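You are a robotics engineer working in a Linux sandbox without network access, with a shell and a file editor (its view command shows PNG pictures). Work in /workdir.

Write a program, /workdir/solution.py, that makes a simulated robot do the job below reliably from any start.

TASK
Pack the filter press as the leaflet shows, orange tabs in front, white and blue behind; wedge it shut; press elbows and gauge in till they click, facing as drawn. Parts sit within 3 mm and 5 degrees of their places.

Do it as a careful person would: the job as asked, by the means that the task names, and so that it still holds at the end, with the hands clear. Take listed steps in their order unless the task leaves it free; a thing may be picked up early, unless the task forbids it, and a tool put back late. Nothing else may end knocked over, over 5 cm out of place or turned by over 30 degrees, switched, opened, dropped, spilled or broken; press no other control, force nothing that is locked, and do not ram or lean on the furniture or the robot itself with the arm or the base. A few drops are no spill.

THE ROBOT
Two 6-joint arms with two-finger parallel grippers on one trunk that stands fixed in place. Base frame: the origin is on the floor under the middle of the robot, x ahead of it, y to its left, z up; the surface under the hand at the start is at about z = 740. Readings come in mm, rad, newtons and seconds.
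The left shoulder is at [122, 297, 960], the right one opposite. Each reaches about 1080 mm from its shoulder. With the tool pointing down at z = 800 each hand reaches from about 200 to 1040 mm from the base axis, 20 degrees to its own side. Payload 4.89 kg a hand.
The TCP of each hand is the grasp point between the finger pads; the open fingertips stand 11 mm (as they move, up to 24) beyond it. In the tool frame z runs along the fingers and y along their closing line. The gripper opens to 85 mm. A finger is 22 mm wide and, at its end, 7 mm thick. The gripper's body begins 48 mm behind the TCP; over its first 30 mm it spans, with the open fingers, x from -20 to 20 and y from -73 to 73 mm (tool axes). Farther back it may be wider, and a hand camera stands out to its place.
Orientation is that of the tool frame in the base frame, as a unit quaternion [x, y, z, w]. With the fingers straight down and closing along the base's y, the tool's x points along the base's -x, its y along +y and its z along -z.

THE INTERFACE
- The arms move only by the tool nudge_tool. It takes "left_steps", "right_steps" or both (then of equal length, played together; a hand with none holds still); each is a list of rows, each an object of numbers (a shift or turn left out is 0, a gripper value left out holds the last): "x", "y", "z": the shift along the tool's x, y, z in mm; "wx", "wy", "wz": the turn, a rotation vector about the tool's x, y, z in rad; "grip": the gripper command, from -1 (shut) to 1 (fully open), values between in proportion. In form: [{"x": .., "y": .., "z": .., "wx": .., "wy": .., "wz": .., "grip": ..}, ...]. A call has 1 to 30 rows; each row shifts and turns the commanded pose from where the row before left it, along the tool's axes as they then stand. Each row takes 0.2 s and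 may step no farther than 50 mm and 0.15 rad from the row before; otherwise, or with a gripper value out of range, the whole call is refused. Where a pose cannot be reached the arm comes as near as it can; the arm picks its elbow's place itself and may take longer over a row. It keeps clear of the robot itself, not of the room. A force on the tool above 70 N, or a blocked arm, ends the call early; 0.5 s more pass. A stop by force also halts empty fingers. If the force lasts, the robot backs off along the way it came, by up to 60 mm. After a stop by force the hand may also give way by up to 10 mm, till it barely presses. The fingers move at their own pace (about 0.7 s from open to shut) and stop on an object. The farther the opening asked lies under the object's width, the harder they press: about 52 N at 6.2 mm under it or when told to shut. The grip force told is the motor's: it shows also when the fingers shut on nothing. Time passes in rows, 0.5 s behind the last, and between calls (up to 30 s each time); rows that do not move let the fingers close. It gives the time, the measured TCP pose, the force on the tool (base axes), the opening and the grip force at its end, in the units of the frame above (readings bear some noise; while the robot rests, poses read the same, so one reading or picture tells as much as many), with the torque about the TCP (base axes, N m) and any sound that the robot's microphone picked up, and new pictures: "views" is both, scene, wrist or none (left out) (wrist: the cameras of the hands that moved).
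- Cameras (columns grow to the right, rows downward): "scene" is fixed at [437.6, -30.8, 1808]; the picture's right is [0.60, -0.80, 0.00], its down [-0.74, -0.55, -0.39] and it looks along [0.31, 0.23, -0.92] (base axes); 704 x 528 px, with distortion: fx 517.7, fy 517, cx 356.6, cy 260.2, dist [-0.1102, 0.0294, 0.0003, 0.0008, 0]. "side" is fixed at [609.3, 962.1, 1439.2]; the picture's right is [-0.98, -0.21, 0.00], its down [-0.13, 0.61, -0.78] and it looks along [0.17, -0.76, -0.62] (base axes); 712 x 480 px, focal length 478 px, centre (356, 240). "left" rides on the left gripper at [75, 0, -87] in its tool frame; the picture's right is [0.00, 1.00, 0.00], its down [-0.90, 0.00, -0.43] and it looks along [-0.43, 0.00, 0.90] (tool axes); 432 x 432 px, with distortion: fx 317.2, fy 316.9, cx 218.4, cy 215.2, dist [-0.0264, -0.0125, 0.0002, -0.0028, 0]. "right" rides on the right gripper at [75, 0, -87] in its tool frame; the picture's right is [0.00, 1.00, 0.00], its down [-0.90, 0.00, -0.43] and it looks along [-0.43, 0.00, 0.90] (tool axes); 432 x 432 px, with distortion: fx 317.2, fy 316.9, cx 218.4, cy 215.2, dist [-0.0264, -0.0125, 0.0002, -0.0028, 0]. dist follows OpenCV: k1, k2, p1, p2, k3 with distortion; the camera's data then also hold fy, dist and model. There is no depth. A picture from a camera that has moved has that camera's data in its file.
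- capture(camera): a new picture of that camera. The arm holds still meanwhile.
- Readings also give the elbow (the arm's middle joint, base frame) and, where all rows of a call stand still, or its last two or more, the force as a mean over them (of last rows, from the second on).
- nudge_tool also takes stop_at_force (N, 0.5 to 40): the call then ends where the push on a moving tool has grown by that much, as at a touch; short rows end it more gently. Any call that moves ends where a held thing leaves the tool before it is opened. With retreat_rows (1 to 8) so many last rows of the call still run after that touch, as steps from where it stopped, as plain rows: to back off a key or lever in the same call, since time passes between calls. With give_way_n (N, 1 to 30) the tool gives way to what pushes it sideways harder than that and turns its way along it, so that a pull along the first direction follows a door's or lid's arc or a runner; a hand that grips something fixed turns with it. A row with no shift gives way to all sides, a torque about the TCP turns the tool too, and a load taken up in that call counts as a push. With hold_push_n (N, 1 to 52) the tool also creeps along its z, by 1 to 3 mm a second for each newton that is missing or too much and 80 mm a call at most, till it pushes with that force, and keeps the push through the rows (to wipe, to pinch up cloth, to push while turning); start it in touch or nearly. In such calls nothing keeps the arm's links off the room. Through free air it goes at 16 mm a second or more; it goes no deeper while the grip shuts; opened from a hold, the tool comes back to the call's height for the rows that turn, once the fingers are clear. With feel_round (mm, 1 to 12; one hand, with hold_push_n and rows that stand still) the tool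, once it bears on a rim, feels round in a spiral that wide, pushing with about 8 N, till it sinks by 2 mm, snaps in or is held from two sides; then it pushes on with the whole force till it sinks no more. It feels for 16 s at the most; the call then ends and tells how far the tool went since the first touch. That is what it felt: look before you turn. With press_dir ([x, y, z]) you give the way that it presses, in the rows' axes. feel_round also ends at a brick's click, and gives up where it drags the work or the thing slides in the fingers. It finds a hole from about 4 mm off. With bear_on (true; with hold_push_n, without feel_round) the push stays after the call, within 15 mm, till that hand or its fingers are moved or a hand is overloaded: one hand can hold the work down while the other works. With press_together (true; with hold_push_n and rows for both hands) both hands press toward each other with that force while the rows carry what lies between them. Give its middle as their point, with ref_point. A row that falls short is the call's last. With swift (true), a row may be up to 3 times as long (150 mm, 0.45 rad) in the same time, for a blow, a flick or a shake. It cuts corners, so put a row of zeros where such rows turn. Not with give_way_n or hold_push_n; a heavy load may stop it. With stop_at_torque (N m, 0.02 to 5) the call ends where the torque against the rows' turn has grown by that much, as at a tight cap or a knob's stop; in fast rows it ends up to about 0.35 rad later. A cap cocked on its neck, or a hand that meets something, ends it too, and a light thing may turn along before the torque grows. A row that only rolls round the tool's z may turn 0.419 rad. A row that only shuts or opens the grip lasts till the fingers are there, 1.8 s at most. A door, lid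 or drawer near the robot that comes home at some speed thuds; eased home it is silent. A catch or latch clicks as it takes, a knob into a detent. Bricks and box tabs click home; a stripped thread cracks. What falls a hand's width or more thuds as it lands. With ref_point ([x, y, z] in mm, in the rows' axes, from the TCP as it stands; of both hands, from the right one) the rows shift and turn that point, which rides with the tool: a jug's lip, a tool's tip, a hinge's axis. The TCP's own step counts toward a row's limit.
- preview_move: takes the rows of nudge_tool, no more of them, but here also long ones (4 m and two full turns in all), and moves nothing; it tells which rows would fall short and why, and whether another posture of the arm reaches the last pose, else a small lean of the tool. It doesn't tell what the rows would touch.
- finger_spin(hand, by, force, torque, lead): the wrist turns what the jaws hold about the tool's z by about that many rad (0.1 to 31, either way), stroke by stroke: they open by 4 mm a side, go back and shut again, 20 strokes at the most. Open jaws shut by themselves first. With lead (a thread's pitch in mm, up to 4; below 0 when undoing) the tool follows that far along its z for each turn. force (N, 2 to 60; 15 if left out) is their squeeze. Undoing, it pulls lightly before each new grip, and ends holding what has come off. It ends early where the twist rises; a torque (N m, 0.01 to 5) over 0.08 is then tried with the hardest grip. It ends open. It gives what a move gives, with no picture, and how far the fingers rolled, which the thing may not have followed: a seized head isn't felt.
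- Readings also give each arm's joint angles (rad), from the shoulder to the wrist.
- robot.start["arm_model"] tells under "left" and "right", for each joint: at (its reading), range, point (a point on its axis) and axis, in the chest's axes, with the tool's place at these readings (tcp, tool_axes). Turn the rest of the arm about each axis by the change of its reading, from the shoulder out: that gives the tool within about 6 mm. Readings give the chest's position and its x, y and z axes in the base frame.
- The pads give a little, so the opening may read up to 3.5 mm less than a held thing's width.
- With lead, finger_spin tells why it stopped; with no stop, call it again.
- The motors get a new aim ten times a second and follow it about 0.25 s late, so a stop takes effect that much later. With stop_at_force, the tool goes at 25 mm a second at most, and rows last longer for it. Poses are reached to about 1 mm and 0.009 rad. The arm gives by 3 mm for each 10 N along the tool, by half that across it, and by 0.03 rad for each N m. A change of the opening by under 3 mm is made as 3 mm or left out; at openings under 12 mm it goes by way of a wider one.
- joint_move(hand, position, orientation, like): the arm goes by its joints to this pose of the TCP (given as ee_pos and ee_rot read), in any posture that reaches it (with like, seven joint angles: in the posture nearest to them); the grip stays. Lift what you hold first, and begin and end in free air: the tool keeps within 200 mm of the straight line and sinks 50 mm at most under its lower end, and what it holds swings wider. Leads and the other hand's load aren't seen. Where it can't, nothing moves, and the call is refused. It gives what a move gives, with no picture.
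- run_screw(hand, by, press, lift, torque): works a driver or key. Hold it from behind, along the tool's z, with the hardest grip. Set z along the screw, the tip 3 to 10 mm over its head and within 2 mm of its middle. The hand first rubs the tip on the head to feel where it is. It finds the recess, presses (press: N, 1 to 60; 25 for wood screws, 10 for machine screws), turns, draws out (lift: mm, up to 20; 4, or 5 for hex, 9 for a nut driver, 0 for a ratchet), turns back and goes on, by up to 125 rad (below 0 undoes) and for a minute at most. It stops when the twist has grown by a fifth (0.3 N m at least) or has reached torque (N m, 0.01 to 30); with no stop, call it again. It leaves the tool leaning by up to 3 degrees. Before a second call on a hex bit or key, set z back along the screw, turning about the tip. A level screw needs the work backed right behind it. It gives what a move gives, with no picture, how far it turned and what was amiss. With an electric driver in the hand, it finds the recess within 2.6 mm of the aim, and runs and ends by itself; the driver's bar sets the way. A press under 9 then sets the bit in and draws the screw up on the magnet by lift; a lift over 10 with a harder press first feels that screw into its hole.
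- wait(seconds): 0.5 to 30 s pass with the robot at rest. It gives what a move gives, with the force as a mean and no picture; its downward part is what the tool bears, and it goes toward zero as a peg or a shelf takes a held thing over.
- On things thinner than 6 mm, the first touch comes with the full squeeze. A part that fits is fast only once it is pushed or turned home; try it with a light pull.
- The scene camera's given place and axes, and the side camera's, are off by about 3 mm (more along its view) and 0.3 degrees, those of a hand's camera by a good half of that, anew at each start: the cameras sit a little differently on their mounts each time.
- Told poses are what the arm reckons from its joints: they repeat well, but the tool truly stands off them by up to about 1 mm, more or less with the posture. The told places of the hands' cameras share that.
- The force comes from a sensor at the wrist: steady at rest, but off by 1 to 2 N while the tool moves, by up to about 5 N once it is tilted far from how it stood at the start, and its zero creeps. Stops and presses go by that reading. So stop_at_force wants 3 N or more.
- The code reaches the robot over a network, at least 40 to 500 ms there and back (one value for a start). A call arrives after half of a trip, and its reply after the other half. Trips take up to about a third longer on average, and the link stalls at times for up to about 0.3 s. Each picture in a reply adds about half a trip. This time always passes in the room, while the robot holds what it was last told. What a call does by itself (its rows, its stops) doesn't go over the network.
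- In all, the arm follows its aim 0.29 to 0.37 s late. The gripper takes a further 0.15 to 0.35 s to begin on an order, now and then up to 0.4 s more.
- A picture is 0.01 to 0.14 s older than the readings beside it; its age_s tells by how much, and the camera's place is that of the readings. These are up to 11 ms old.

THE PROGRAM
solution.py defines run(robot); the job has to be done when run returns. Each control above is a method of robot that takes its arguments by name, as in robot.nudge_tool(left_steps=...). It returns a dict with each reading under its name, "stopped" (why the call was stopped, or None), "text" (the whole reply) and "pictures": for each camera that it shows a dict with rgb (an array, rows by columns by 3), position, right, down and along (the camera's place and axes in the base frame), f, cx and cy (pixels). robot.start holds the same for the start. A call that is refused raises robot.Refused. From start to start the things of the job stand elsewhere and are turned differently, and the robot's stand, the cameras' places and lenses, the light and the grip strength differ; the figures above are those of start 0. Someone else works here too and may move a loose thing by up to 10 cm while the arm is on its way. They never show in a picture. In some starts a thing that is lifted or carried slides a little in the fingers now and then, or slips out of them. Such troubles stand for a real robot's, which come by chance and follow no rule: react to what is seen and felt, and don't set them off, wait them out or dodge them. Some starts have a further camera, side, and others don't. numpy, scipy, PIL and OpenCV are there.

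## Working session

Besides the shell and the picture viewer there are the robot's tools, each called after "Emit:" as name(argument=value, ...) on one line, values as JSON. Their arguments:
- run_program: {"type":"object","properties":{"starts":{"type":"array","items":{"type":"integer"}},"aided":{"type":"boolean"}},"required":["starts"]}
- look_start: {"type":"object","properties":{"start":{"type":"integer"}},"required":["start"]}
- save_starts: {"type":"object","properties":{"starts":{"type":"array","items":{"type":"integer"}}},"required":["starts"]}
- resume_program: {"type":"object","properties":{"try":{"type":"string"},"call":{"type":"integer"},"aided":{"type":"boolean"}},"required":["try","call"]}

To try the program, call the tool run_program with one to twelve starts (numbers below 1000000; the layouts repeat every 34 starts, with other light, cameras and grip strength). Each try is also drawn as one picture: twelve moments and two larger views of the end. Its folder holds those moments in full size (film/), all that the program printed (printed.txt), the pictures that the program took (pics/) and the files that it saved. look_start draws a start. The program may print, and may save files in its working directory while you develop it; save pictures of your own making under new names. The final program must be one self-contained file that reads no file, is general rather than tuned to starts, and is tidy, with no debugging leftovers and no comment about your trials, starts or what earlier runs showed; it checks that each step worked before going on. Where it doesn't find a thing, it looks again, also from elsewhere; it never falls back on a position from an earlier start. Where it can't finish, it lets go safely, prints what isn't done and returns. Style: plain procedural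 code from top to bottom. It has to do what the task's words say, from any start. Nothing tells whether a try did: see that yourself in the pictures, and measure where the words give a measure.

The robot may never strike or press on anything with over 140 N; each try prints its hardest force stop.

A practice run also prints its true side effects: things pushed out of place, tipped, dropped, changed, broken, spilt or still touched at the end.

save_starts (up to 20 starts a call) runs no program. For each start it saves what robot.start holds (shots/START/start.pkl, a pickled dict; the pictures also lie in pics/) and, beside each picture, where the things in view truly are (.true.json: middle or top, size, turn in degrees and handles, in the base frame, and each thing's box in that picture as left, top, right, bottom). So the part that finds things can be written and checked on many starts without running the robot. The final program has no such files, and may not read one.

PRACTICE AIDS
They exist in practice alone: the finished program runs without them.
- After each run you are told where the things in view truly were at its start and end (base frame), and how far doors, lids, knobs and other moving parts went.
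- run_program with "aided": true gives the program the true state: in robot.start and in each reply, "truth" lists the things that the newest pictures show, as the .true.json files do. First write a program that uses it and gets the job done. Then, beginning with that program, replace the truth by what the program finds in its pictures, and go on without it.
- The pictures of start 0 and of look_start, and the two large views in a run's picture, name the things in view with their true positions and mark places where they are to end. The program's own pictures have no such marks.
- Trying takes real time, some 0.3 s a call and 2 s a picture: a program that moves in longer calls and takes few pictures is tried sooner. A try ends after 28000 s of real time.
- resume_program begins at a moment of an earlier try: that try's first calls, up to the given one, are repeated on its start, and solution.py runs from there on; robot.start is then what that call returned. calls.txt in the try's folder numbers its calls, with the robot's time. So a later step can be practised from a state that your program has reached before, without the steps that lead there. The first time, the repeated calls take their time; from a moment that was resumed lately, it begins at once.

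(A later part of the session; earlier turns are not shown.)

View /workdir/tmp/gauges2.png

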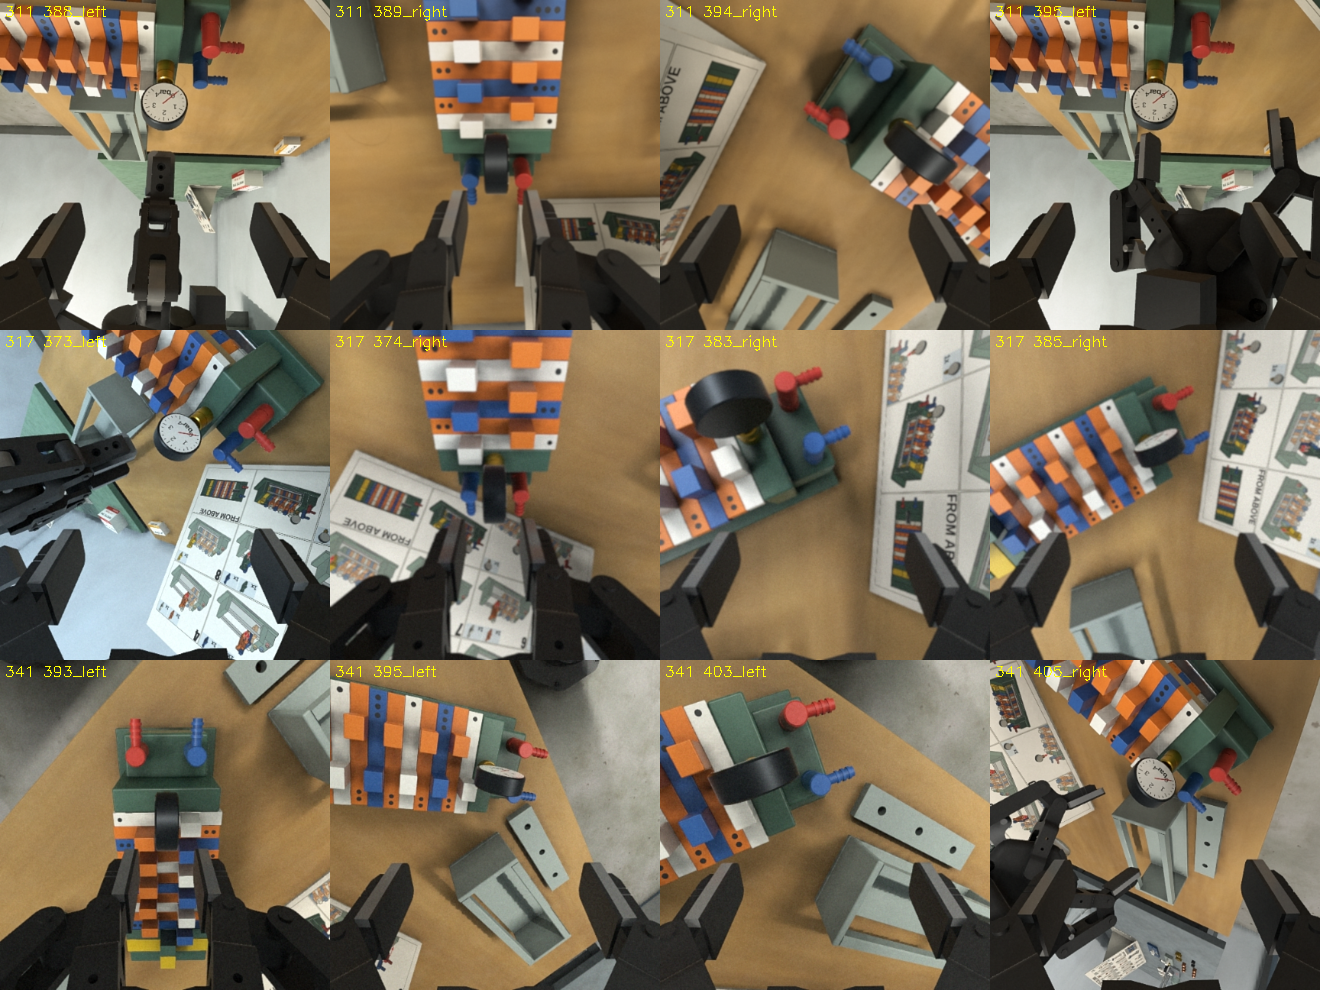

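```bash
cd /workdir; python3 - <<'E'
import numpy as np,cv2
tiles=[]
for s,ns in ((326,['246_right','248_right','251_right','255_right']),(338,['260_right','262_right','266_right','271_left']),(343,['177_right','185_right','187_right','191_right'])):
    for n in ns:
        t=cv2.resize(cv2.imread(f'/workdir/runs/024_start{s}/pics/{n}.png'),(330,330)); cv2.putText(t,f'{s} {n}',(4,16),0,0.5,(0,255,255),1); tiles.append(t)
cv2.imwrite('/workdir/tmp/slips.png',np.vstack([np.hstack(tiles[i:i+4]) for i in range(0,len(tiles),4)]))
E
cmp solution.py runs/024_start343/solution.py && echo "solution.py is the tried one"; grep -c "" solution.py; grep -n "open(\|pickle\|truth\|import " solution.py
```

```text
solution.py is the tried one
2187
7:import contextlib
8:import functools
9:import itertools
11:import cv2
12:import numpy as np
13:from numpy.linalg import inv, norm
14:from scipy.spatial import ConvexHull
15:from scipy.spatial.distance import cdist
16:from scipy.spatial.transform import Rotation
```

View /workdir/tmp/slips.png

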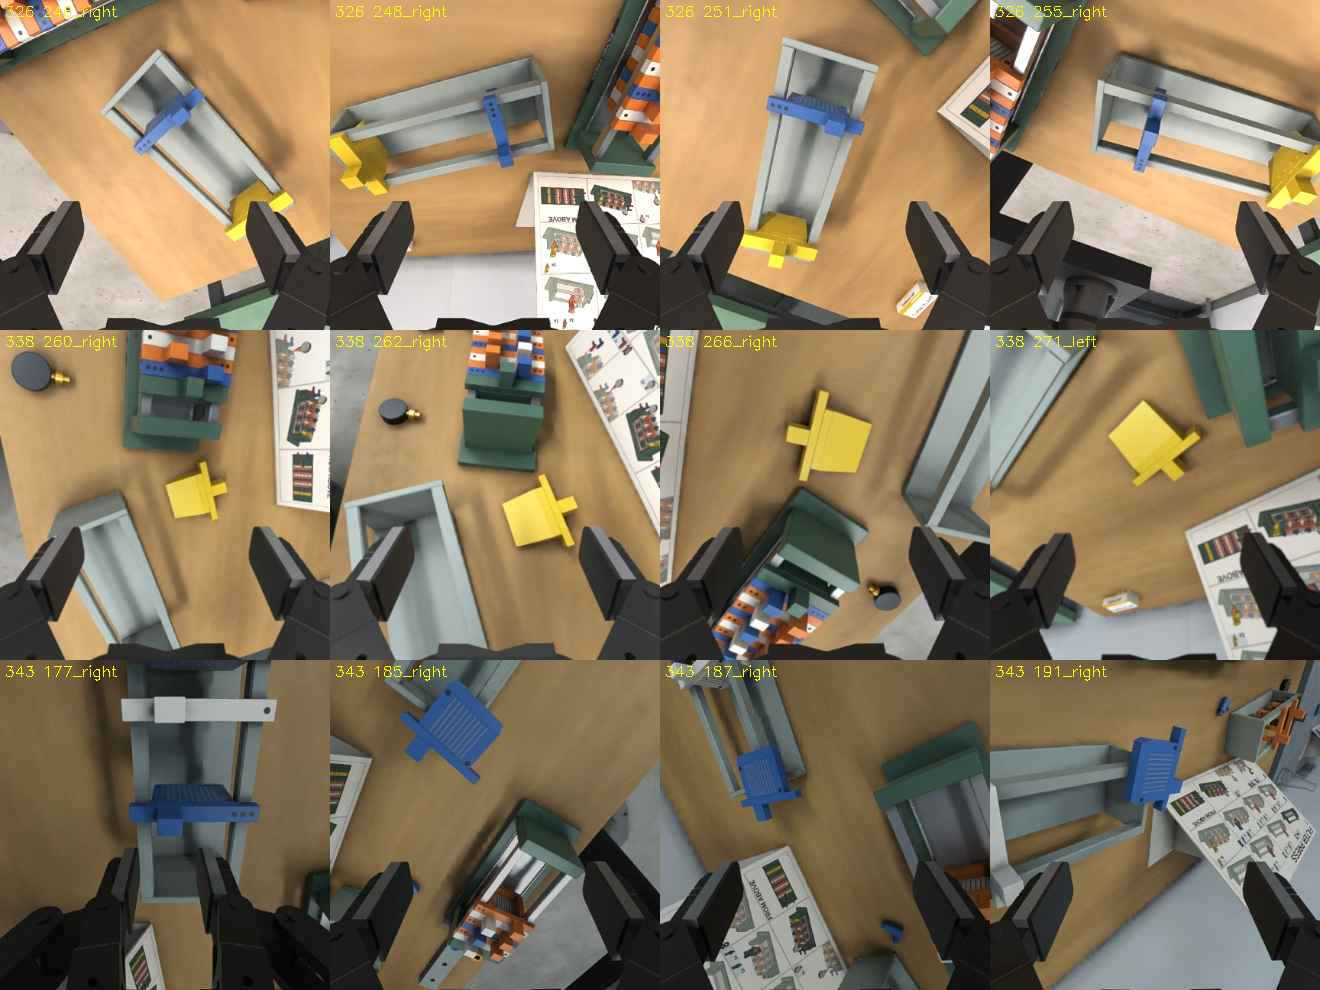

